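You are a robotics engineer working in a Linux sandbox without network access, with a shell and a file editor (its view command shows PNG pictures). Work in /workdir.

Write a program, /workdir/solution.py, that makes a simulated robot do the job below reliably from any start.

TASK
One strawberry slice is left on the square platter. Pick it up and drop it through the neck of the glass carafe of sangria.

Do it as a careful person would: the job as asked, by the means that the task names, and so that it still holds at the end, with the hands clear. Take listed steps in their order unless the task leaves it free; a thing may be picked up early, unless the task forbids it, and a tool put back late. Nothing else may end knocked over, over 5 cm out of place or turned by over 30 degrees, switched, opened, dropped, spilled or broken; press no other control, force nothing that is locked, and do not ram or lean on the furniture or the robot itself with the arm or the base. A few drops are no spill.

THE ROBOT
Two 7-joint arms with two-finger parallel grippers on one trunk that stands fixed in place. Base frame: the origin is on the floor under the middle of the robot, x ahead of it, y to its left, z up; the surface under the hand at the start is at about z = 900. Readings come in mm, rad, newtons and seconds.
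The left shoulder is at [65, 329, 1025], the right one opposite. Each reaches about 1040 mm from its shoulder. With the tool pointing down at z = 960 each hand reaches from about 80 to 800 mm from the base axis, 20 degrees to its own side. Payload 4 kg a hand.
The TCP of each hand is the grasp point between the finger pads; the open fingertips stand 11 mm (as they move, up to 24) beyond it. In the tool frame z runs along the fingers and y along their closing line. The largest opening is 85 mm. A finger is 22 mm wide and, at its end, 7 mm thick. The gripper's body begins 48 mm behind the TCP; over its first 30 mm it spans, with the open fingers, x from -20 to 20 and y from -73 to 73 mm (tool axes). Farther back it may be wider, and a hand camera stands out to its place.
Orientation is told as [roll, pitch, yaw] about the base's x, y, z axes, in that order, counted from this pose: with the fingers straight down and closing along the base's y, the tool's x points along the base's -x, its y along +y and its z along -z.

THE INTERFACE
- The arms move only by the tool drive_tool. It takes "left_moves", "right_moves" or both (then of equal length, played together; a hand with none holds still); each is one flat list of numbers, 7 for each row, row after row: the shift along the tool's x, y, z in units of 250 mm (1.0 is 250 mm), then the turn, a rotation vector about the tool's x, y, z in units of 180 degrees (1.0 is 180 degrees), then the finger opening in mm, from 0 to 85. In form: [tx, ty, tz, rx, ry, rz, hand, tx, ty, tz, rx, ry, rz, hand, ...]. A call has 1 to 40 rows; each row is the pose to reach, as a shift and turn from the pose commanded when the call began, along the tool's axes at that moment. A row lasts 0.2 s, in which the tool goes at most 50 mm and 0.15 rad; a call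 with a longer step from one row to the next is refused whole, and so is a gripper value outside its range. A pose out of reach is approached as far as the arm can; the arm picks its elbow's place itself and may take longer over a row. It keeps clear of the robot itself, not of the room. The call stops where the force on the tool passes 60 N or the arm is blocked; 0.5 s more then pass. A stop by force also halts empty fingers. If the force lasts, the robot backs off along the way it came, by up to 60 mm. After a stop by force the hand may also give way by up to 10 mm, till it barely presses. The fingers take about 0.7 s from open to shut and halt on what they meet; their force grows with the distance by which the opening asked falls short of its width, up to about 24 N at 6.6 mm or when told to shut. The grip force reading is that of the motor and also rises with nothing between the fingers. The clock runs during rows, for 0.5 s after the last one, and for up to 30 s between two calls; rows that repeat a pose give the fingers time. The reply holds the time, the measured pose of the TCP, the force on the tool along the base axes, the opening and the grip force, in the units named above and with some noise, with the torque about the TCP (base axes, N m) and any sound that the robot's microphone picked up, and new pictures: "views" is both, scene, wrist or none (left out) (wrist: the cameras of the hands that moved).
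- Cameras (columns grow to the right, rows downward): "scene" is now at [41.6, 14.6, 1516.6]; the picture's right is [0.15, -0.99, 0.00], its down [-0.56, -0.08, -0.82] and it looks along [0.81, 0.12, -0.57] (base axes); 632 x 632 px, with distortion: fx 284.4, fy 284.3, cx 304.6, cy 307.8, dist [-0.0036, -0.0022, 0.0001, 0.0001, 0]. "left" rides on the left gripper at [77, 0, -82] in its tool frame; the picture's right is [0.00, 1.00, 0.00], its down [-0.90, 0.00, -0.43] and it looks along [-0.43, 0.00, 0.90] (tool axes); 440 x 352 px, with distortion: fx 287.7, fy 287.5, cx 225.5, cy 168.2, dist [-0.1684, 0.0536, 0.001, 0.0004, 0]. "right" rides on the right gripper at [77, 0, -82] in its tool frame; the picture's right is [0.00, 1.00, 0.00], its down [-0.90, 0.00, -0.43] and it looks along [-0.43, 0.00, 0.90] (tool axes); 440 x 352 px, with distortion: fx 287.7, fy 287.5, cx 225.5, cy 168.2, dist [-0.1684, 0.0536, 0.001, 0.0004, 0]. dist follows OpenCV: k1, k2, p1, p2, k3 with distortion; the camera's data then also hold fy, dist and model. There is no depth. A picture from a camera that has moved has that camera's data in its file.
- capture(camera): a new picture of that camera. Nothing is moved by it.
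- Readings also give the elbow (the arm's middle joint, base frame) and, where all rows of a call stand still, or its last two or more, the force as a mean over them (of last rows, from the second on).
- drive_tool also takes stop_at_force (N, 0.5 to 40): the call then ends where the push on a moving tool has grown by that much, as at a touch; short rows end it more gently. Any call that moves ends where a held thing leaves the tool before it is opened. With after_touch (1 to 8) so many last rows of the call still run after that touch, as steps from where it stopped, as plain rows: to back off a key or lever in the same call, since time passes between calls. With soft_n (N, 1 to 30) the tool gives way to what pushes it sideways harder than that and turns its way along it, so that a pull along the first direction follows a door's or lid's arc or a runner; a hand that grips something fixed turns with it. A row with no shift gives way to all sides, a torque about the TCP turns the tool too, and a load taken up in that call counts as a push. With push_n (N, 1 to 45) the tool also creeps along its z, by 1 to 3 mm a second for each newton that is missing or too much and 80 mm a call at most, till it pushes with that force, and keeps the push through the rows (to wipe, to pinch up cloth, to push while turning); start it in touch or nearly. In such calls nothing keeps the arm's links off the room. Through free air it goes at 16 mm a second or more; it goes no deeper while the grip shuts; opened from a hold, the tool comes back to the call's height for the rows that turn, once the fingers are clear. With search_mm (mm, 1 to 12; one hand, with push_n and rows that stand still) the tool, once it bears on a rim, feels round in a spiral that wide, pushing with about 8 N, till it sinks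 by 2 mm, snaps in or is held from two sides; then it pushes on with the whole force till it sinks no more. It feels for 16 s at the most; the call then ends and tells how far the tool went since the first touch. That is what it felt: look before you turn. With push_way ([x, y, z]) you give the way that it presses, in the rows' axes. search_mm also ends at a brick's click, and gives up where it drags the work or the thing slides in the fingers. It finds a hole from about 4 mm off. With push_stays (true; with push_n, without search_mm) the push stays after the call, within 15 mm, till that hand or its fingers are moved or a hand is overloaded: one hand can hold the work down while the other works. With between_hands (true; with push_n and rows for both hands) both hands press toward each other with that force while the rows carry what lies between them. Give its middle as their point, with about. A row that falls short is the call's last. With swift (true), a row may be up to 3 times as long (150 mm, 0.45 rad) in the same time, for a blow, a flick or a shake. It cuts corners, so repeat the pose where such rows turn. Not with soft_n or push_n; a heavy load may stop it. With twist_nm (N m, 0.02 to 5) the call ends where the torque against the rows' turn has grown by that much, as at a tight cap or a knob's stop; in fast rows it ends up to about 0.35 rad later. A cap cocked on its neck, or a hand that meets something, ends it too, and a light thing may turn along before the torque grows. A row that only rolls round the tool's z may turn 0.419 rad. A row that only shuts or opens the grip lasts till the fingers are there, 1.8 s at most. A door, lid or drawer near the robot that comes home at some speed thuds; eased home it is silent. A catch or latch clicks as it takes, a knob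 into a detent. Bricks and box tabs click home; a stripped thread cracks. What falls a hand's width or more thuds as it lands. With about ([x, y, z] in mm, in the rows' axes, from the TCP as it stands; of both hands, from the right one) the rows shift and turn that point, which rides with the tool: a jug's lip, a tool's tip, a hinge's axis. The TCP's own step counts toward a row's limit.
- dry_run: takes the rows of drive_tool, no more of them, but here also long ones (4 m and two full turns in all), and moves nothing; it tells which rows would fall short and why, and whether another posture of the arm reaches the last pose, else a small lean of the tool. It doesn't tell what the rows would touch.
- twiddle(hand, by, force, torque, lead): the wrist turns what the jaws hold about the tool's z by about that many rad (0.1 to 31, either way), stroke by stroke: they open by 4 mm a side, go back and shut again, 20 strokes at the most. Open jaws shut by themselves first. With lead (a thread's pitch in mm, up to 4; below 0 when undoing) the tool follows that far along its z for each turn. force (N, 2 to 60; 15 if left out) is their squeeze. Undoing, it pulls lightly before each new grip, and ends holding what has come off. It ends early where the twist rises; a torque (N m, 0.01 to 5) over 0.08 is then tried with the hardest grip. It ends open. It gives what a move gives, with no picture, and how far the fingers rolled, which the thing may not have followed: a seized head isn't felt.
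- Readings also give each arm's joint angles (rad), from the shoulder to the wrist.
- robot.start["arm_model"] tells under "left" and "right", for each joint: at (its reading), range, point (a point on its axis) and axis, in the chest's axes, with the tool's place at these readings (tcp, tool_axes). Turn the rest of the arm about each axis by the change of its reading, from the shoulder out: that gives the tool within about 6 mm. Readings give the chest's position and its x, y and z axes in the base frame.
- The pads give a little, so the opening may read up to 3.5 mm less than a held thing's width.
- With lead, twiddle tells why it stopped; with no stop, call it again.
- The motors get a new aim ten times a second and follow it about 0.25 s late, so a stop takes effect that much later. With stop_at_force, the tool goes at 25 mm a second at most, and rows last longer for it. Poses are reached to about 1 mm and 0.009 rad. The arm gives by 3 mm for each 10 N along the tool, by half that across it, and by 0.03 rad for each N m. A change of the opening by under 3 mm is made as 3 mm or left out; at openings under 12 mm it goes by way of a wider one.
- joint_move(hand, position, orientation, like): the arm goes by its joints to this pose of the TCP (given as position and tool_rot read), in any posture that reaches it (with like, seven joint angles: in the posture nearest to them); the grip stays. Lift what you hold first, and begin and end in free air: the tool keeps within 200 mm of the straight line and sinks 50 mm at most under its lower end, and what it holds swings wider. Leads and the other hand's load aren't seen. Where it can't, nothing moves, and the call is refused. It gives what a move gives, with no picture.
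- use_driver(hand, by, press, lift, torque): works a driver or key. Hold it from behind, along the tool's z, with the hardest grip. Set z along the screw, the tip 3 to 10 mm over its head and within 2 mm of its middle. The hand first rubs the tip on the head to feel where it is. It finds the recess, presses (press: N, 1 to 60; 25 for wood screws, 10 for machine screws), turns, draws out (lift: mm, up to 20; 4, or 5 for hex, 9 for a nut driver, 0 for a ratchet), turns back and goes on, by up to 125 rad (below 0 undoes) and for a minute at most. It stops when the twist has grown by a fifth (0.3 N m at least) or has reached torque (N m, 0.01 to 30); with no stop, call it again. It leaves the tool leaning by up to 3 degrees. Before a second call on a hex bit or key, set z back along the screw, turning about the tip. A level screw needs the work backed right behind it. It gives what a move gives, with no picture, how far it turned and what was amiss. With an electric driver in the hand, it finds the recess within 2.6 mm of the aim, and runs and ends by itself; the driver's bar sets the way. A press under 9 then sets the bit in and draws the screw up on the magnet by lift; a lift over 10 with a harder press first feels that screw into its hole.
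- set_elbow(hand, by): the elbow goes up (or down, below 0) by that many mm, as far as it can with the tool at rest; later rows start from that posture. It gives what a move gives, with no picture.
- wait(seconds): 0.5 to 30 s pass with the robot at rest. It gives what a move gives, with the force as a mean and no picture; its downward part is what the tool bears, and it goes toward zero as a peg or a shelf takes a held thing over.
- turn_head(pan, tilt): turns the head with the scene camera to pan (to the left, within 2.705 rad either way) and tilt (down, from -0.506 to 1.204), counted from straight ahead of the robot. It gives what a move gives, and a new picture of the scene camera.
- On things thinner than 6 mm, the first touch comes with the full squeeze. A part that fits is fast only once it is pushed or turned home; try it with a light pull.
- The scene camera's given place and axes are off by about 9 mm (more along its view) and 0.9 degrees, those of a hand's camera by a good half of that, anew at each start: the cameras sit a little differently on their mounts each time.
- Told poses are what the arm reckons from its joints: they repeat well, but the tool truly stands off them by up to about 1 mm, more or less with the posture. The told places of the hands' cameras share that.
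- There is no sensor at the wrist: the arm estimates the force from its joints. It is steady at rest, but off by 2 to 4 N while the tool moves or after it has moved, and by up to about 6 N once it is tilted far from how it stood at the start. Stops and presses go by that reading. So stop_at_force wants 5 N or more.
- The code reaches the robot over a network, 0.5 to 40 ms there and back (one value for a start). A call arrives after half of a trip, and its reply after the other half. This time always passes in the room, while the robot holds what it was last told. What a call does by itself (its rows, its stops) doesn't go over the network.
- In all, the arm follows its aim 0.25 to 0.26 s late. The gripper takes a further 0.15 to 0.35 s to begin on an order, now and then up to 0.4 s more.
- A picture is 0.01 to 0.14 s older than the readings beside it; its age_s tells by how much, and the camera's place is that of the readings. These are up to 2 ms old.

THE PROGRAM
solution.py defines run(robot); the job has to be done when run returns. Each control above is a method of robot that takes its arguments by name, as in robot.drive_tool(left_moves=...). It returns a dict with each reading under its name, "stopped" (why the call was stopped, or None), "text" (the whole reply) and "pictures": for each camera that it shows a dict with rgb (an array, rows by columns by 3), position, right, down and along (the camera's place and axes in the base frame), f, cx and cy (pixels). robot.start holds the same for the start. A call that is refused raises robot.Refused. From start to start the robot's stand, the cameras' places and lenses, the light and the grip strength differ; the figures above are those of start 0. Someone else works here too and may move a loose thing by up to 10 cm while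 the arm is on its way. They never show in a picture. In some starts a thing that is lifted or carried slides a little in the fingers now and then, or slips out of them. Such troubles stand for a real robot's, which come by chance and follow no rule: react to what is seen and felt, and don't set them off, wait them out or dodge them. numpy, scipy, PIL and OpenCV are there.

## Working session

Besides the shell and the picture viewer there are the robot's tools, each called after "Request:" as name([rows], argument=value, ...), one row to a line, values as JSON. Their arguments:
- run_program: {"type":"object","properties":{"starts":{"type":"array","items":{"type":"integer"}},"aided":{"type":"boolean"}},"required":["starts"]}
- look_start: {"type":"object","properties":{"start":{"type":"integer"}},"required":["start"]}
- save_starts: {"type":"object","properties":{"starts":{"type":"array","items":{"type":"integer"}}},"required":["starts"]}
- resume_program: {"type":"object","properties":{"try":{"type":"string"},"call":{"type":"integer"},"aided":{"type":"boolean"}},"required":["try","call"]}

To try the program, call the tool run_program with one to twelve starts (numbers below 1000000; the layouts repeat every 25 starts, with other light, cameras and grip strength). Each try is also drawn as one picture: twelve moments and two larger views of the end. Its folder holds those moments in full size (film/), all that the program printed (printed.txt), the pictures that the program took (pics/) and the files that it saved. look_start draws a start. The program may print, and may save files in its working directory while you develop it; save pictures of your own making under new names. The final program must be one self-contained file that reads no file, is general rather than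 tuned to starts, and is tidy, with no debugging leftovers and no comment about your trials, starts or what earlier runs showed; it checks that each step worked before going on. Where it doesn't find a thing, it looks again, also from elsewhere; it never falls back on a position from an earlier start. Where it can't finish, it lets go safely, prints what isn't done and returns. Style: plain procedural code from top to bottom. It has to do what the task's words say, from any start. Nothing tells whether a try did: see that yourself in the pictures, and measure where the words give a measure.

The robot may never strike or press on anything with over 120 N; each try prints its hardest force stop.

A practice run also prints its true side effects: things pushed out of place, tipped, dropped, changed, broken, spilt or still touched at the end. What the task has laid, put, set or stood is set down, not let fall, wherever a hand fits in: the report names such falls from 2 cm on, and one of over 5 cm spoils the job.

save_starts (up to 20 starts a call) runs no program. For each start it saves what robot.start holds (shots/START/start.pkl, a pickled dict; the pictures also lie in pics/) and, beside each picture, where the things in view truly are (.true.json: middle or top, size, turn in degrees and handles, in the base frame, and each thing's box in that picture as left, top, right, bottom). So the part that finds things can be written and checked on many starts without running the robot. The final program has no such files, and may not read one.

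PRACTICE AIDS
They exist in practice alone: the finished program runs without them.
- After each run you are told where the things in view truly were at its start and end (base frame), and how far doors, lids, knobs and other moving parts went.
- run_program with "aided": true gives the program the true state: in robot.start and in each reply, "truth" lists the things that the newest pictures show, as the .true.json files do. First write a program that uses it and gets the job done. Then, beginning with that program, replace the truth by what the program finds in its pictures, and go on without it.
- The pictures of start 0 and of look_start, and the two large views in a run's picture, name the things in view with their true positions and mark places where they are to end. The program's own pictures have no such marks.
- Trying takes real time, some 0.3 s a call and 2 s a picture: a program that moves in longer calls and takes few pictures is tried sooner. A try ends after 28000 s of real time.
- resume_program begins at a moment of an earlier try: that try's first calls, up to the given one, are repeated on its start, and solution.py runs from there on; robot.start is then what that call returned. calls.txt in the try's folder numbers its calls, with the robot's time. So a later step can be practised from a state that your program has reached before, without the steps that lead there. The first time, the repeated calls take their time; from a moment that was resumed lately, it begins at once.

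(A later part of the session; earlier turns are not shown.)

View /workdir/z.png

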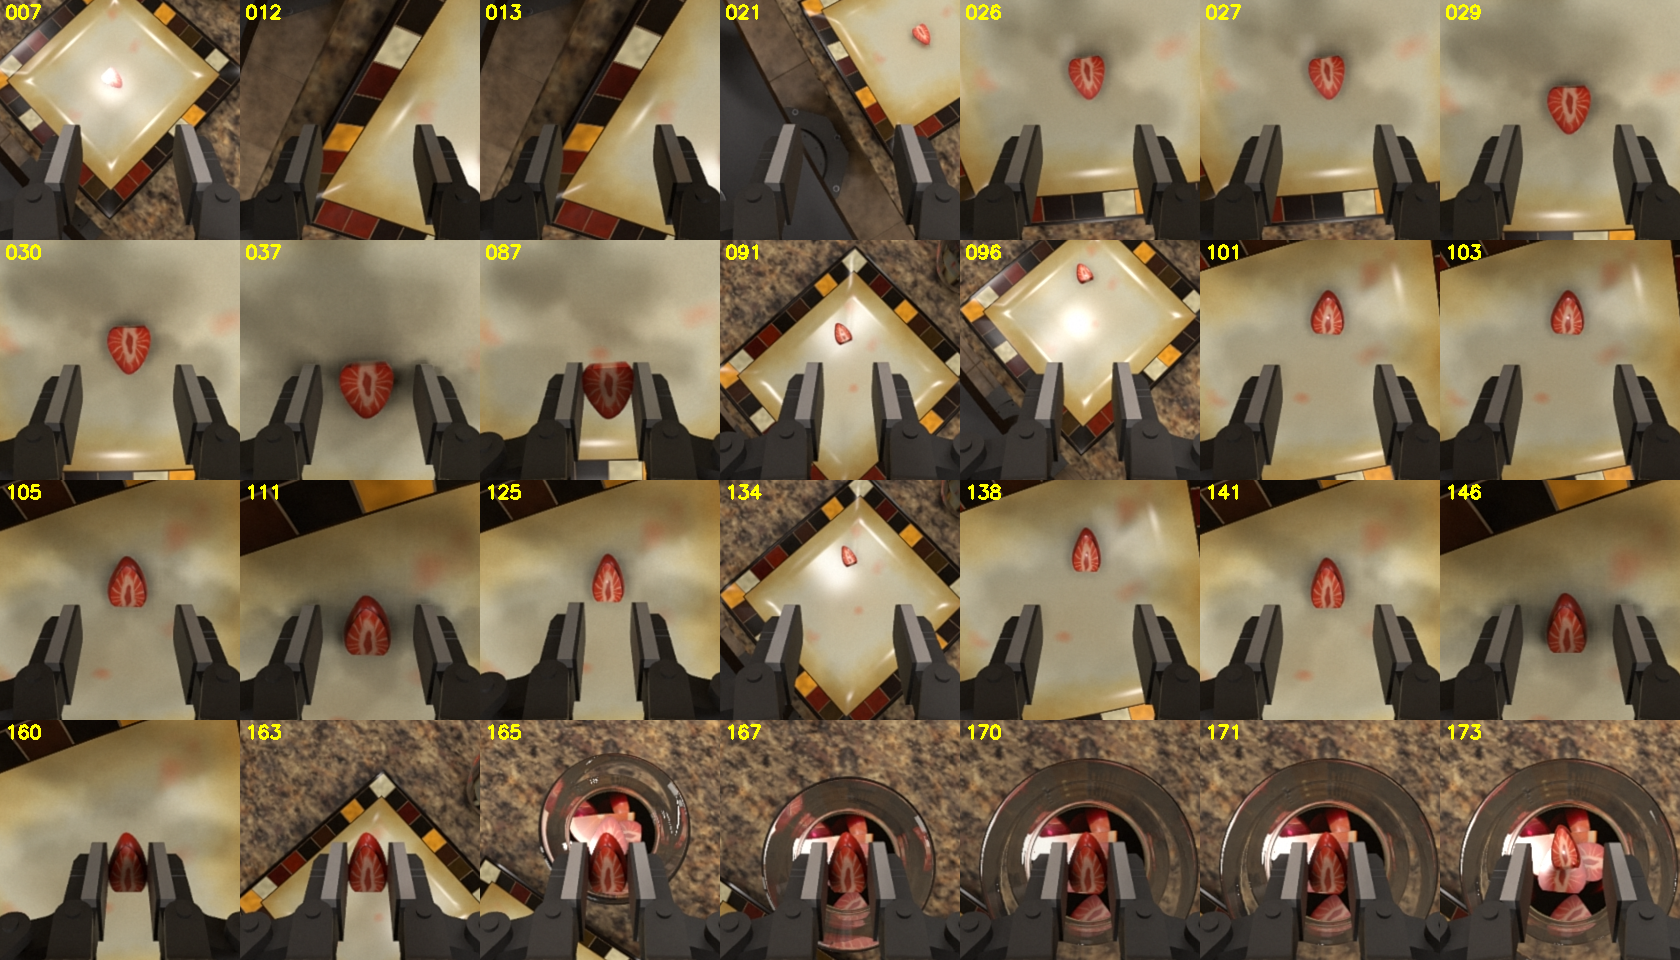

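```bash
cd /workdir && for d in runs/016_* runs/017_* runs/018_*; do echo -n "${d#runs/} "; grep -E "feels_slice|close_gently" $d/trace.txt | awk '/feels/{printf "%s>%s%s ", $6,$7,($4=="True"?"*":"")} /close/{printf "| "}'; echo; done | cut -c1-260
```

```text
016_start11 23.80>23.7 23.60>23.7 23.40>23.7 23.20>23.7 23.00>23.7 22.80>22.9* | 
016_start14 24.25>24.0 24.05>24.0 23.85>24.0 23.65>24.0 23.45>23.1 23.25>23.1 23.05>23.1 22.85>23.1 22.65>23.1 22.45>22.4* | 
017_start15 24.27>24.4 24.07>24.4 23.87>24.4 23.67>23.1 23.47>23.1 23.27>23.1 23.07>23.1 22.87>23.1 22.67>22.4* | 
017_start16 24.20>24.5 24.00>24.5 23.80>24.5 23.60>23.0 23.40>23.0 23.20>23.0 23.00>23.0 22.80>23.0 22.60>22.3* | 
017_start17 23.85>24.1 23.65>23.0 23.45>23.0 23.25>23.0 23.05>23.0 22.85>23.0 22.65>23.0 22.45>22.3* | 
017_start18 24.22>24.1 24.02>24.1 23.82>24.1 23.62>24.1 23.42>23.0 23.22>23.0 23.02>23.0 22.82>23.0 22.62>22.3* | 
017_start19 24.20>24.5 24.00>24.5 23.80>24.5 23.60>23.1 23.40>23.1 23.20>23.1 23.00>23.1 22.80>23.1 22.60>22.4* | 
017_start20 23.79>23.6 23.59>23.6 23.39>23.6 23.19>23.6 22.99>23.6 22.79>22.8* | 
017_start21 24.26>24.0 24.06>24.0 23.86>24.0 23.66>24.0 23.46>24.0 23.26>23.2* | 
017_start22 24.20>23.9 24.00>23.9 23.80>23.9 23.60>23.9 23.40>23.2* | 
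017_start23 23.43>23.6 23.23>23.6 23.03>23.6 22.83>22.8* | 
017_start24 23.73>23.9 23.53>23.2 23.33>23.2 23.13>23.2 22.93>23.2 22.73>23.2 22.53>22.3* | 
017_start5 23.84>24.5 23.64>23.3 23.44>23.3 23.24>23.3 23.04>23.3 22.84>23.3 22.64>22.8* | 
017_start8 23.75>23.9 23.55>23.9 23.35>23.1* | 
018_start25 24.21>24.0 24.01>24.0 23.81>24.0 23.61>24.0 23.41>23.2* | 23.41>23.2 24.61>25.3 24.41>24.0 24.21>24.0 24.01>24.0 23.81>24.0 23.61>24.0 23.41>23.2* | 
018_start26 23.69>23.2 23.49>23.2 23.29>23.2 23.09>23.2 22.89>23.2 22.69>22.5* | 22.69>22.5 23.45>23.5 23.25>23.5 23.05>23.5 22.85>22.8* | 
018_start27 24.31>24.8 24.11>23.9 23.91>23.9 23.71>23.9 23.51>23.9 23.31>23.9 23.11>23.2 22.91>23.2* | 
018_start28 23.79>24.1 23.59>23.1 23.39>23.1 23.19>23.1 22.99>23.1 22.79>23.1 22.59>22.4* | 22.59>22.4 21.15>20.7* | 21.15>20.7 18.03>18.4* | 
018_start29 24.34>23.9 24.14>23.9 23.94>23.9 23.74>23.9 23.54>23.9 23.34>23.2* | 23.34>23.2 24.33>23.9 24.13>23.9 23.93>23.9 23.73>23.9 23.53>23.9 23.33>23.2* | 
018_start30 24.25>23.8 24.05>23.8 23.85>23.8 23.65>23.8 23.45>23.8 23.25>23.8 23.05>23.0* | 23.05>22.7 24.18>24.1 23.98>24.1 23.78>24.1 23.58>24.1 23.38>23.0 23.18>23.0 22.98>23.0 22.78>23.0 22.58>22.3* | 
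018_start31 24.21>23.6 24.01>23.6 23.81>23.6 23.61>23.6 23.41>23.6 23.21>22.9* | 23.21>22.9 24.27>23.9 24.07>23.9 23.87>23.9 23.67>23.9 23.47>23.9 23.27>23.2* | 
018_start32 23.81>23.8 23.61>23.8 23.41>23.8 23.21>23.8 23.01>22.8* | 22.80>22.8 22.60>22.8 22.40>22.8 22.20>22.1* | 
```

```bash
cd /workdir && cat main.py
```

```text
"""Take the strawberry slice from the platter and drop it through the neck of the carafe.

The right hand does the job. Lengths are in mm and angles in rad, in the robot's base frame.
"""
import cv2
import numpy as np
from scipy.ndimage import map_coordinates
from scipy.spatial.transform import Rotation

UP = np.array([0.0, 0.0, 1.0])

# The robot
DOWN = np.diag([-1.0, 1.0, -1.0])    # the tool's axes at orientation [0, 0, 0]
SHOULDER = np.array([65.0, -329.0, 1025.0])
REACH = 880.0                        # things farther from the shoulder are out of reach
TIP = 23.0                           # the fingertips stand this far beyond the TCP
POSTURES = ([-2.2, -0.5, -0.4, 1.4, -0.2, 1.5, 0.6],   # both leave the wrist room to turn
            [1.1, 0.5, 2.3, 1.4, -0.3, 1.5, 0.6])

# The things: heights, and the carafe's round parts as (radius, height)
COUNTER_Z = 900.0
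PLATTER_Z = COUNTER_Z + 7
THICKNESS = 7.0
FRUIT_Z = COUNTER_Z + 130
NECK = (33.0, COUNTER_Z + 176)
RIM = (50.5, COUNTER_Z + 219)
CARAFE_SIDE = np.array([(40, COUNTER_Z), (54, COUNTER_Z + 50), (62, FRUIT_Z), (45, NECK[1]), RIM])

# The way of working
GAP = 42.0                           # opening with which the fingers go round the slice
CARRY_LEAN = 0.64                    # reaches over the carafe, with the camera looking down
TRAVEL_Z = RIM[1] + 70
READY = [380.0, -200.0, TRAVEL_Z + 20]   # in free air in front of the shoulder


# ---------------------------------------------------------------- geometry

def grid(*ranges):
    return np.stack(np.meshgrid(*ranges, indexing="ij"), -1).reshape(-1, len(ranges))


def steps(reach, step):
    return np.arange(-reach, reach + step / 2, step)


def circle(radius, z, count, turn=0.0):
    angles = np.linspace(0, 2 * np.pi, count, endpoint=False) + turn
    return np.stack([radius * np.cos(angles), radius * np.sin(angles), np.full(count, z)], 1)


def at_height(point, z):
    return np.array([point[0], point[1], z])


def distance(a, b):
    """Level distance."""
    a, b = np.asarray(a), np.asarray(b)
    return np.hypot(a[..., 0] - b[..., 0], a[..., 1] - b[..., 1])


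def wrap(angle, period=2 * np.pi):
    return (angle + period / 2) % period - period / 2


def bearing(point):
    """Direction of a point as seen from the shoulder."""
    return np.arctan2(point[1] - SHOULDER[1], point[0] - SHOULDER[0])


def tool_axes(heading, lean):
    """Camera side toward heading; the fingers point down, raised toward it by lean."""
    return Rotation.from_euler("yz", [lean, heading + np.pi]).as_matrix() @ DOWN


def pose_above(point, ahead=0.0, left=0.0):
    """Pose at travel height with the fingertips above a point, or ahead and left of it."""
    heading = bearing(point)
    axes = tool_axes(heading, CARRY_LEAN)
    shift = Rotation.from_euler("z", heading).apply([ahead, left, 0.0])
    return at_height(point + shift - TIP * axes[:, 2], TRAVEL_Z), axes


def off_carafe(points, carafe):
    """How far each point lies outside the carafe."""
    side = distance(points, carafe) - np.interp(points[..., 2], CARAFE_SIDE[:, 1], CARAFE_SIDE[:, 0])
    return np.maximum(side, points[..., 2] - RIM[1])


def path_clearance(poses, carafe):
    """Least room between the carafe and the hand on its way through these poses."""
    hand = np.vstack([grid([-11, 11], [-30, 0, 30], [TIP, -20]),
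                      grid([-20, 20], [-73, -35, 0, 35, 73], [-35, -78]),
                      grid([60, 95], [-50, 0, 50], [-68, -100])]
                     + [circle(55, z, 12) for z in range(-300, -99, 40)])
    room = np.inf
    for (p0, axes0), (p1, axes1) in zip(poses, poses[1:]):
        turn = Rotation.from_matrix(axes0.T @ axes1).as_rotvec()
        for part in np.linspace(0, 1, 12):
            axes = axes0 @ Rotation.from_rotvec(part * turn).as_matrix()
            room = min(room, off_carafe(p0 + part * (p1 - p0) + hand @ axes.T, carafe).min())
    return room


# ---------------------------------------------------------------- reading pictures

def project(view, points, lens=True):
    rays = points - view["position"]
    depth = np.maximum(rays @ view["along"], 1.0)
    x, y = rays @ view["right"] / depth, rays @ view["down"] / depth
    k1, k2, p1, p2, k3 = view.get("dist", np.zeros(5)) if lens else np.zeros(5)
    r2 = np.minimum(x * x + y * y, 3.0)
    k = 1 + r2 * (k1 + r2 * (k2 + r2 * k3))
    u = x * k + 2 * p1 * x * y + p2 * (r2 + 2 * x * x)
    v = y * k + 2 * p2 * x * y + p1 * (r2 + 2 * y * y)
    return view["cx"] + view["f"] * u, view["cy"] + view.get("fy", view["f"]) * v


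def sample(view, image, points, outside=0.0):
    u, v = project(view, points)
    return map_coordinates(image, [v, u], order=1, cval=outside)


def colours_at(view, points):
    rgb = view["rgb"].astype(np.float32)
    return np.stack([sample(view, rgb[..., i], points) for i in range(3)], -1)


def redness(rgb):
    """About 0 for grey, cream, brown and orange, 0.4 or more for strawberry."""
    r, g, b = np.moveaxis(np.log(rgb.astype(np.float32) + 15), -1, 0)
    return r - g - 0.6 * (g - b)


def log_grey(view, blur):
    return cv2.GaussianBlur(np.log(view["rgb"].astype(np.float32).mean(2) + 12), (0, 0), blur)


def hand_mask(view):
    """The pixels that the fingers, and what they hold, may cover."""
    mask = np.zeros(view["rgb"].shape[:2], np.uint8)
    if "tcp" in view:
        half = view["opening"] / 2
        boxes = [grid([-18, 18], [-half, half], [14, 25])]
        for side in (-1, 1):
            boxes.append(grid([-12, 12], [side * half, side * (half + 12)], [-25, 25]))
            boxes.append(grid([-15, 15], [side * half, side * 75], [-60, -20]))
        for box in boxes:
            corners = np.stack(project(view, view["tcp"] + box @ view["axes"].T, lens=False), 1)
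            cv2.fillConvexPoly(mask, cv2.convexHull(corners.astype(np.int32)), 1)
    return mask > 0


def camera_axes(view):
    return np.array([view["down"], view["right"], view["along"]])


def camera_offset(views):
    """Where the hand camera sits against its told place, from the edges of the finger pads."""
    y, back = GAP / 2, TIP - 35
    edges = [((11, y, TIP), (11, y + 7, TIP), (0, 0, 1), 6),
             ((10, y, TIP), (-10, y, TIP), (0, 1, 0), 6),
             ((-11, y, TIP - 2), (-11, y, back + 2), (0, 1, 0), 8),
             ((11, y + 7, TIP - 1), (11, y + 7, back + 1), (0, 1, 0), 8),
             ((11, y + 1.5, TIP - 1), (11, y + 1.5, back + 1), (0, 1, 0), 8),
             ((11, y + 2, back), (11, y + 7, back), (0, 0, 1), 4)]
    points = np.vstack([np.linspace(a, b, n) for a, b, _, n in edges])
    across = np.vstack([np.tile(normal, (n, 1)) for _, _, normal, n in edges])
    points, across = (np.vstack([a, a * [1, -1, 1]]) for a in (points, across))
    best = np.zeros(3)
    for reach, step, blur, gap in ((15, 1.5, 1.5, 1.0), (2, 0.4, 0.8, 0.6)):
        offsets = best + grid(steps(reach, step), steps(reach, step), steps(2 * reach, step))
        score = 0
        for view in views:
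            grey = log_grey(view, blur)
            origin = view["tcp"] - ((offsets - view["offset"]) @ camera_axes(view))[:, None]
            a, b = (sample(view, grey, origin + (points + s * across) @ view["axes"].T) for s in (gap, -gap))
            score = score + np.sqrt(np.abs(a - b)).mean(1)
        best = offsets[np.argmax(score)]
    return best


def slices_in(view, centre, reach, step):
    """Red patches of a slice's size with a pale core, in the level of centre; nearest first."""
    count = len(steps(reach, step))
    points = (centre + grid(steps(reach, step), steps(reach, step), [0])).reshape(count, count, 3)
    rgb = colours_at(view, points)
    grey = rgb.mean(2)
    red = cv2.GaussianBlur(redness(rgb), (0, 0), 0.7 / step)
    mask = cv2.morphologyEx((red > 0.28).astype(np.uint8), cv2.MORPH_CLOSE, np.ones((3, 3)))
    total, labels, stats, _ = cv2.connectedComponentsWithStats(mask)
    found = []
    for label in range(1, total):
        if not 100 < stats[label, cv2.CC_STAT_AREA] * step ** 2 < 1200:
            continue
        hull = cv2.convexHull(np.argwhere(labels == label)[:, ::-1].astype(np.int32))
        body = cv2.fillConvexPoly(np.zeros_like(mask), hull, 1)
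        inward = cv2.distanceTransform(body, cv2.DIST_L2, 3) * step
        outward = cv2.distanceTransform(1 - body, cv2.DIST_L2, 3) * step
        core = inward > 0.55 * inward.max()
        flesh = (inward > 1.2) & ~core
        around = (outward > 4) & (outward < 14)
        area = points[body > 0]
        main_axes = np.linalg.eigh(np.cov(area[:, :2].T))[1]
        width, length = np.ptp(area[:, :2] @ main_axes, axis=0)
        if not (11 < width < 32 and 20 < length < 43):
            continue
        pale = np.log((rgb[core, 1].mean() + 5) / (rgb[flesh, 1].mean() + 5))
        if pale > 0.05:
            found.append({"top": area.mean(0), "area": area, "width": width, "pale": pale,
                          "heading": np.arctan2(main_axes[1, 1], main_axes[0, 1]),
                          "ground": np.percentile(grey[around], 20) / np.median(view["rgb"])})
    return sorted(found, key=lambda piece: distance(piece["top"], centre))


def carafe_in(view, centre, reach):
    """Rough place of the carafe, from the red fruit afloat on its dark body; None if not seen."""
    rgb = cv2.GaussianBlur(view["rgb"].astype(np.float32), (0, 0), 0.8)
    level, free = np.median(rgb[..., 0]), ~hand_mask(view)
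    fruit = np.clip((redness(rgb) - 0.1) / 0.25, 0, 1) * (rgb[..., 0] > 0.8 * level) * free
    drink = np.maximum(np.clip(2 - rgb[..., 1] / (0.3 * level), 0, 1) * free, fruit)
    surface = np.vstack([circle(r, FRUIT_Z, n) for r, n in ((10, 6), (22, 12), (34, 18), (45, 18))])
    body = np.vstack([circle(r, COUNTER_Z + z, 10) for r, z in ((20, 30), (30, 60), (40, 90))])
    places = at_height(centre, 0) + grid(steps(reach, 5), steps(reach, 5), [0])
    places = places[distance(places, SHOULDER) < REACH]
    score = (sample(view, fruit, places[:, None] + surface).mean(1)
             * sample(view, drink, places[:, None] + body).mean(1))
    return places[np.argmax(score)] if score.max() > 0.2 else None


def mouth_in(view, centre, reach):
    """Exact place of the carafe, from the rings of its neck and rim; None if they don't stand out."""
    grey = log_grey(view, 1.0)
    grey[hand_mask(view)] = np.nan

    def ring_score(places, gap):
        score = 0
        for radius, z in (NECK, RIM):
            outer, inner, before, after = (
                sample(view, grey, places[:, None] + circle(radius + out, z, 64, turn / radius), np.nan)
                for out, turn in ((gap, 0), (-gap, 0), (0, gap), (0, -gap)))
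            across, along = outer - inner, before - after
            edge = (across * np.abs(across) - 0.5 * along ** 2) / (across ** 2 + along ** 2 + 0.01)
            score = score + np.nan_to_num(edge).mean(1)
        return score

    places = at_height(centre, 0) + grid(steps(reach, 2), steps(reach, 2), [0])
    score = ring_score(places, 1.6)
    best = places[np.argmax(score)]
    if score.max() < max(0.22, 1.4 * score[distance(places, best) > 15].max()):
        return None
    places = best + grid(steps(2, 0.5), steps(2, 0.5), [0])
    return places[np.argmax(ring_score(places, 1.2))]


def between_pads(view, hold):
    """The colours of the patch between the pads where a held slice shows."""
    patch = hold + grid(steps(9, 0.5) - 2, steps(8, 0.5), [-THICKNESS / 2])
    return colours_at(view, view["tcp"] + patch @ view["axes"].T)


# ---------------------------------------------------------------- moving and looking

def pose(job):
    now = job["now"]
    axes = Rotation.from_euler("xyz", now["right_tool_rot"]).as_matrix() @ DOWN
    return np.array(now["right_position"], float), axes


def drive(job, position, axes, step, **options):
    """Go straight to a pose, by at most step in a row."""
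    here, here_axes = pose(job)
    shift = here_axes.T @ (position - here)
    turn = Rotation.from_matrix(here_axes.T @ axes).as_rotvec()
    count = int(min(40, max(np.linalg.norm(shift) / step, np.linalg.norm(turn) / 0.12) + 1))
    rows = [[*(shift * part / 250), *(turn * part / np.pi), job["opening"]]
            for part in np.arange(1, count + 1) / count]
    job["now"] = job["robot"].drive_tool(right_moves=np.ravel(rows).tolist(), **options)


def move(job, position, axes, step=30):
    """A move through free air, which has to arrive."""
    for _ in range(2):
        drive(job, position, axes, step)
        here, here_axes = pose(job)
        if job["now"]["stopped"]:
            raise RuntimeError("the arm was stopped: " + job["now"]["stopped"])
        if np.linalg.norm(here - position) < 5 and Rotation.from_matrix(here_axes.T @ axes).magnitude() < 0.05:
            return
    raise RuntimeError(f"the hand doesn't get to {np.round(position)}")


def touches(job, position, axes, step):
    """A slow move that ends at a touch; tells whether there was one."""
    drive(job, position, axes, step, stop_at_force=6)
    return bool(job["now"]["stopped"])


def set_opening(job, opening, rows=1):
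    job["opening"] = float(opening)
    job["now"] = job["robot"].drive_tool(right_moves=[0, 0, 0, 0, 0, 0, job["opening"]] * rows)


def look(job):
    """A picture of the hand camera, with its corrected place and the hand's pose."""
    job["now"] = job["robot"].drive_tool(right_moves=[0, 0, 0, 0, 0, 0, job["opening"]], views="wrist")
    view = dict(job["now"]["pictures"]["right"], opening=job["opening"], offset=job["offset"])
    view["tcp"], view["axes"] = pose(job)
    view["position"] = view["position"] + job["offset"] @ camera_axes(view)
    return view


def look_with_head(job, pan, tilt):
    job["now"] = job["robot"].turn_head(pan=pan, tilt=tilt)
    return job["now"]["pictures"]["scene"]


def feels_slice(job):
    """Whether the pads press on something. The force is near the noise, so it is read often."""
    forces = []
    while len(forces) < 8:
        job["now"] = job["robot"].wait(seconds=0.5)
        forces.append(job["now"]["right_grasp_force"])
        if len(forces) >= 3 and max(forces) < 0.25:
            return False
    return np.mean(forces) > 0.21


def holds_slice(job, view):
    return np.mean(redness(between_pads(view, job["hold"])) > 0.28) > 0.3 or feels_slice(job)


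# ---------------------------------------------------------------- the steps

def survey(job):
    """Find the slice, on its pale platter, and the carafe with the head camera."""
    middle = np.array([500.0, 0.0, PLATTER_Z + THICKNESS])
    for pan, tilt in ((0, 0.8), (0, 0.6), (0.4, 0.8), (-0.4, 0.8), (0, 1.0)):
        view = look_with_head(job, pan, tilt)
        for piece in slices_in(view, middle, 420, 1.5):
            if job["slice"] is None and piece["ground"] > 1.3 and distance(piece["top"], SHOULDER) < REACH:
                job["slice"] = piece["top"]
        if job["carafe"] is None:
            job["carafe"] = carafe_in(view, middle, 450)
        if job["slice"] is not None and job["carafe"] is not None:
            return
    raise RuntimeError("the slice is not in sight" if job["slice"] is None else "the carafe is not in sight")


def get_ready(job):
    """Rise over the things on the counter and swing the arm into its working posture."""
    here, axes = pose(job)
    drive(job, at_height(here, READY[2]), axes, 30)
    joints = job["now"]["right_joint angles"]
    like = POSTURES[0] if joints[0] + joints[2] < 0 else POSTURES[1]
    job["now"] = job["robot"].joint_move(hand="right", position=READY, orientation=[0, 0, -np.pi / 2], like=like)
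    set_opening(job, GAP)


def measure_carafe(job):
    """Find the carafe's mouth from above, from one place after another."""
    for ahead, left in ((-30, 0), (-70, 0), (-130, 0), (-70, 0), (-110, -80), (-110, 60), (-70, 0)):
        move(job, *pose_above(job["carafe"], ahead, left))
        view = look(job)
        mouth = mouth_in(view, job["carafe"], 110)
        if mouth is not None:
            job["carafe"] = mouth
            return
        rough = carafe_in(view, job["carafe"], 200)
        if rough is None:
            rough = carafe_in(look_with_head(job, 0, 0.8), job["carafe"], 200)
        if rough is not None:
            job["carafe"] = rough
    raise RuntimeError("the carafe's mouth is not to be seen")


def loose_slice(job, view):
    """A slice that lies outside the carafe in this picture, if there is one."""
    for piece in slices_in(view, at_height(job["slice"], PLATTER_Z + THICKNESS), 360, 1.0):
        sight_line = np.linspace(piece["top"], view["position"], 80)
        if (off_carafe(sight_line, job["carafe"]).min() > -4
                and distance(piece["top"], SHOULDER) < REACH
                and sum(distance(piece["top"], place) < 25 for place in job["mistaken"]) < 2):
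            return piece
    return None


def search(job):
    """Look for the slice where it last lay, then all round the carafe."""
    for thing, ahead, left in (("slice", -90, 0), ("slice", -40, -80), ("slice", -40, 60),
                               ("carafe", -110, -110), ("carafe", -110, 70), ("carafe", 10, -110),
                               ("carafe", 10, 70)):
        move(job, *pose_above(job[thing], ahead, left))
        piece = loose_slice(job, look(job))
        if piece is not None:
            return piece
    move(job, *pose_above(job["slice"], -40, -220))
    return loose_slice(job, look_with_head(job, 0, 0.8))


def grasp_pose(piece, heading, lean):
    """The TCP's place, the tool's axes, and where in those axes the slice's middle then lies."""
    axes = tool_axes(heading, lean)
    lowest = np.array([-11.0 if lean else 0.0, 0.0, TIP])
    hold = lowest + (THICKNESS / 2 - 2) * axes[2]
    return piece["top"] - THICKNESS / 2 * UP - axes @ hold, axes, hold


def plan_grasp(job, piece):
    """Heading and lean for the grasp: across the slice and upright, unless the carafe is in the way."""
    choices = []
    for heading in piece["heading"] + np.arange(24) * np.pi / 12:
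        twist = abs(wrap(heading - bearing(piece["top"])))
        askew = abs(wrap(heading - piece["heading"], np.pi))
        choices += [(askew + lean + 0.1 * twist, heading, lean) for lean in (0, 0.5, 0.8) if twist < 1.7]
    for _, heading, lean in sorted(choices):
        position, axes, _ = grasp_pose(piece, heading, lean)
        path = [pose_above(piece["top"]), (position - 70 * axes[:, 2], axes), (position, axes)]
        if path_clearance(path, job["carafe"]) > 10:
            return heading, lean
    raise RuntimeError("the slice lies too close to the carafe to be picked up")


def look_closely(job, piece, calibrate=False):
    """See the slice again from near by; None if it isn't where it was."""
    view = look(job)
    if calibrate and len(job["pad_views"]) < 4:
        job["pad_views"].append(view)
        job["offset"] = camera_offset(job["pad_views"])
        view = look(job)
    for seen in slices_in(view, piece["top"], 55, 0.5):
        if seen["pale"] > 0.15 and seen["width"] > 16:
            return seen
    return None


def touch_down(job, position, axes):
    """Lower the fingertips till they touch; gives the height of what they stand on."""
    if not (touches(job, position + 8 * UP, axes, 4)
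            or touches(job, at_height(position, COUNTER_Z + 10), axes, 2)):
        raise RuntimeError("the fingers find no surface under the slice")
    here, axes = pose(job)
    return here[2] + (grid([-11, 11], [0], [TIP]) @ axes[2]).min()


def straddle(job, piece):
    """Bring the open fingers down on both sides of the slice; None if it isn't there."""
    heading, lean = plan_grasp(job, piece)
    askew = None
    move(job, *pose_above(piece["top"]))
    for back in (70, 35):
        position, axes, _ = grasp_pose(piece, heading, lean)
        move(job, position - back * axes[:, 2], axes)
        piece = look_closely(job, piece, calibrate=True)
        if piece is None:
            return None
        heading, lean = plan_grasp(job, piece)
    for _ in range(3):
        position, axes, job["hold"] = grasp_pose(piece, heading, lean)
        move(job, position - 25 * axes[:, 2], axes)
        piece["top"][2] = touch_down(job, position, axes) + THICKNESS
        move(job, pose(job)[0] + 2.3 * UP, axes)
        piece = look_closely(job, piece)
        if piece is None:
            return None
        here, axes = pose(job)
        along, across, _ = axes.T @ (grasp_pose(piece, heading, lean)[0] - here)
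        if abs(along) < 3.5 and abs(across) < 2.5:
            return piece
        move(job, here - 25 * axes[:, 2], axes)
    return None


def close_gently(job, width):
    """Close in small steps till the pads are felt to touch: a full squeeze would crush the slice."""
    for opening in np.arange(width + 0.6, width - 5, -0.2):
        set_opening(job, opening + 4)
        set_opening(job, opening)
        if feels_slice(job):
            return True
    return False


def pick(job, piece):
    """Take the slice and bring it to travel height; tells whether it is then in the hand."""
    job["slice"] = piece["top"]
    if distance(piece["top"], job["carafe"]) < 190:
        measure_carafe(job)
    set_opening(job, GAP)
    piece = straddle(job, piece)
    here, axes = pose(job)
    if piece is None:
        job["mistaken"].append(job["slice"])
    else:
        job["slice"], job["mistaken"] = piece["top"], []
        job["grasp"] = here, axes
        job["holding"] = close_gently(job, np.ptp(piece["area"] @ axes[:, 1]))
    move(job, here - 45 * axes[:, 2], axes, step=10)
    job["holding"] = job["holding"] and holds_slice(job, look(job))
    if not job["holding"]:
        set_opening(job, GAP)
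    move(job, here - 70 * axes[:, 2], axes)
    move(job, *pose_above(job["slice"]))
    return job["holding"]


def lower_into_mouth(job):
    """Bring the slice down to the middle of the rim; False if the carafe isn't under it."""
    for height in (32, -3):
        axes = pose_above(job["carafe"])[1]
        position = at_height(job["carafe"], RIM[1] + height) - axes @ job["hold"]
        if height > 0:
            move(job, position, axes)
        elif touches(job, position, axes, 5):
            return False
        mouth = mouth_in(look(job), job["carafe"], 30)
        if mouth is None or distance(mouth, job["carafe"]) > 7:
            return False
        job["carafe"] = mouth
    return True


def rise(job):
    here, axes = pose(job)
    move(job, at_height(here, TRAVEL_Z), axes)


def drop(job):
    """Carry the slice to the carafe and let it go; tells whether it was seen to leave the fingers there."""
    view = look(job)
    if not holds_slice(job, view):
        job["holding"] = False
        return False
    rough = carafe_in(view, job["carafe"], 160)
    if rough is not None:
        job["carafe"] = rough
    for _ in range(4):
        measure_carafe(job)
        if lower_into_mouth(job):
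            break
        rise(job)
    else:
        raise RuntimeError("the slice can't be brought over the carafe's neck")
    before = between_pads(look(job), job["hold"])
    set_opening(job, job["opening"] + 14, rows=6)
    job["holding"] = False
    after = between_pads(look(job), job["hold"])
    rise(job)
    return np.mean(redness(before) > 0.28) > 0.3 and np.corrcoef(before[:, 1], after[:, 1])[0, 1] < 0.7


def do_job(job):
    survey(job)
    get_ready(job)
    piece = search(job)
    for _ in range(8):
        if piece is None:
            raise RuntimeError("the slice is not to be seen on the platter or the counter")
        if pick(job, piece) and drop(job):
            move(job, *pose_above(job["carafe"], ahead=-140))
            piece = loose_slice(job, look(job))
            if piece is None:
                return
        else:
            piece = search(job)
    raise RuntimeError("the slice didn't stay in the fingers")


def let_go(job):
    """Put a held slice back where it was taken from, and lift the hand clear."""
    if job["holding"]:
        position, axes = job["grasp"]
        rise(job)
        move(job, *pose_above(job["slice"]))
        move(job, position - 70 * axes[:, 2], axes)
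        touch_down(job, position, axes)
        move(job, pose(job)[0] + 2 * UP, axes)
        set_opening(job, GAP, rows=3)
    here, axes = pose(job)
    drive(job, here - 70 * axes[:, 2], axes, 20)


def run(robot):
    job = {"robot": robot, "now": robot.start, "opening": 85.0,
           "offset": np.zeros(3), "pad_views": [],
           "slice": None, "carafe": None, "mistaken": [],
           "holding": False, "hold": None, "grasp": None}
    try:
        do_job(job)
        print("Done: the slice is in the carafe.")
    except (RuntimeError, robot.Refused) as trouble:
        print(f"Not done: the slice was not seen to go into the carafe, as {trouble}.")
        try:
            let_go(job)
        except (RuntimeError, robot.Refused) as trouble:
            print(f"The hand stays where it is, as {trouble}.")
```

```bash
cd /workdir && cat trailer.py inject.py summ.py; ls runs | tail -30
```

```text
import json as _json, time as _time
_L = open('trace.txt', 'w')
def _fmt(v):
        return '{' + ' '.join(f'{k}={_fmt(x)}' for k, x in v.items() if k in ('top', 'width', 'pale', 'heading', 'ground')) + '}' if 'top' in v else '.'
    if isinstance(v, (list, tuple)): return '[' + ','.join(_fmt(x) for x in v[:4]) + ']'
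    if isinstance(v, np.ndarray): return str(np.round(v, 1).tolist()) if v.size < 5 else 'M'
    if isinstance(v, (float, np.floating)): return '%.2f' % v
    return str(v)
_J = {}
def _wrap(name):
    f = globals()[name]
    def g(*a, **k):
        if a and isinstance(a[0], dict) and 'robot' in a[0]: _J['j'] = a[0]
        r = f(*a, **k); n = _J['j']['now']; extra = ''
        if name == 'drive': extra = f"{n['right_position']} q{np.round(n['right_joint angles'],2).tolist()} {n['stopped'] or ''}"[:150]
        if name == 'feels_slice': extra = f"w {_J['j']['opening']:.2f} {n['right_gripper_width']}"
        if name == 'look' and 'truth' in n: extra = str([(x['name'][:5], x['centre'], x.get('tilt')) for x in n['truth'] if x['name'] in ('strawberry slice', 'sangria carafe')])
        if name == 'between_pads': extra = 'red %.2f' % np.mean(redness(r) > .28); _J['p'] = _J.get('p', []) + [r]; extra += ' corr %.2f' % np.corrcoef(_J['p'][-2][:, 1], r[:, 1])[0, 1] if len(_J['p']) > 1 else ''
        print(f"{n['t']:6.1f} {name}({' '.join(_fmt(x) for x in a[1:] if not isinstance(x, dict))}) -> {_fmt(r)} {extra}", file=_L, flush=True)
        return r
    globals()[name] = g
for _n in 'drive look slices_in carafe_in mouth_in camera_offset feels_slice holds_slice plan_grasp touch_down pick drop search loose_slice between_pads close_gently survey get_ready look_with_head'.split(): _wrap(_n)


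_run = run
class _Proxy:
    def __init__(s, robot):
        s.r = robot; s.start = robot.start; s.Refused = robot.Refused; s.n = 0
        rng = np.random.default_rng(int(robot.start['pictures']['scene']['f'] * 1000) + SEED)
        s.which = int(rng.choice(WHICH)); s.frac = rng.uniform(*FRAC)
        print('inject', s.which, round(s.frac, 2))
    def __getattr__(s, k): return getattr(s.r, k)
    def drive_tool(s, right_moves, **k):
        m = np.reshape(right_moves, (-1, 7)).copy()
        if _J['j']['holding'] and np.abs(m[:, :6]).max() > 0:
            s.n += 1
            if s.n == s.which:
                i = int(s.frac * len(m))
                a = m[:i + 1].copy(); w = m[0, 6]
                m = np.vstack([a, [a[-1]] * 4, m[i:]]); m[i + 1:i + 5, 6] = w + 8
        return s.r.drive_tool(right_moves=m.ravel().tolist(), **k)
def run(robot):
    _run(_Proxy(robot))
import sys,glob,re
for d in sorted(glob.glob('runs/'+sys.argv[1]+'_*'),key=lambda s:int(s.split('start')[1])):
    try: T=open(d+'/trace.txt').read()
    except: print(d,'no trace'); continue
    f=lambda p: re.findall(p,T)
    print(d[5:],'picks',''.join(x[0] for x in f(r'pick\(\) -> (\w+)')),'drops',''.join(x[0] for x in f(r' drop\(\) -> (\w+)')),
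      'off',f(r'camera_offset\(\) -> (.*?\])')[:2],'w',f(r'close_gently\((.*?)\)'),f(r'feels_slice\(\) -> True w (\S+ \S+)'),
      'red',f(r'M red (\S+)'),'corr',f(r'corr (\S+)')[-1:],'mouth',len(f('mouth_in')),'None',len(f(r'mouth_in.*None')),
      'tilt',f(r"look\(\) -> \. \[\('straw', \[[^\]]*\], (\d+)\)")[6:-2])
013_start10
013_start6
013_start9
014_start11
014_start12
015_start11
015_start13
015_start14
016_start11
016_start14
017_start15
017_start16
017_start17
017_start18
017_start19
017_start20
017_start21
017_start22
017_start23
017_start24
017_start5
017_start8
018_start25
018_start26
018_start27
018_start28
018_start29
018_start30
018_start31
018_start32
```

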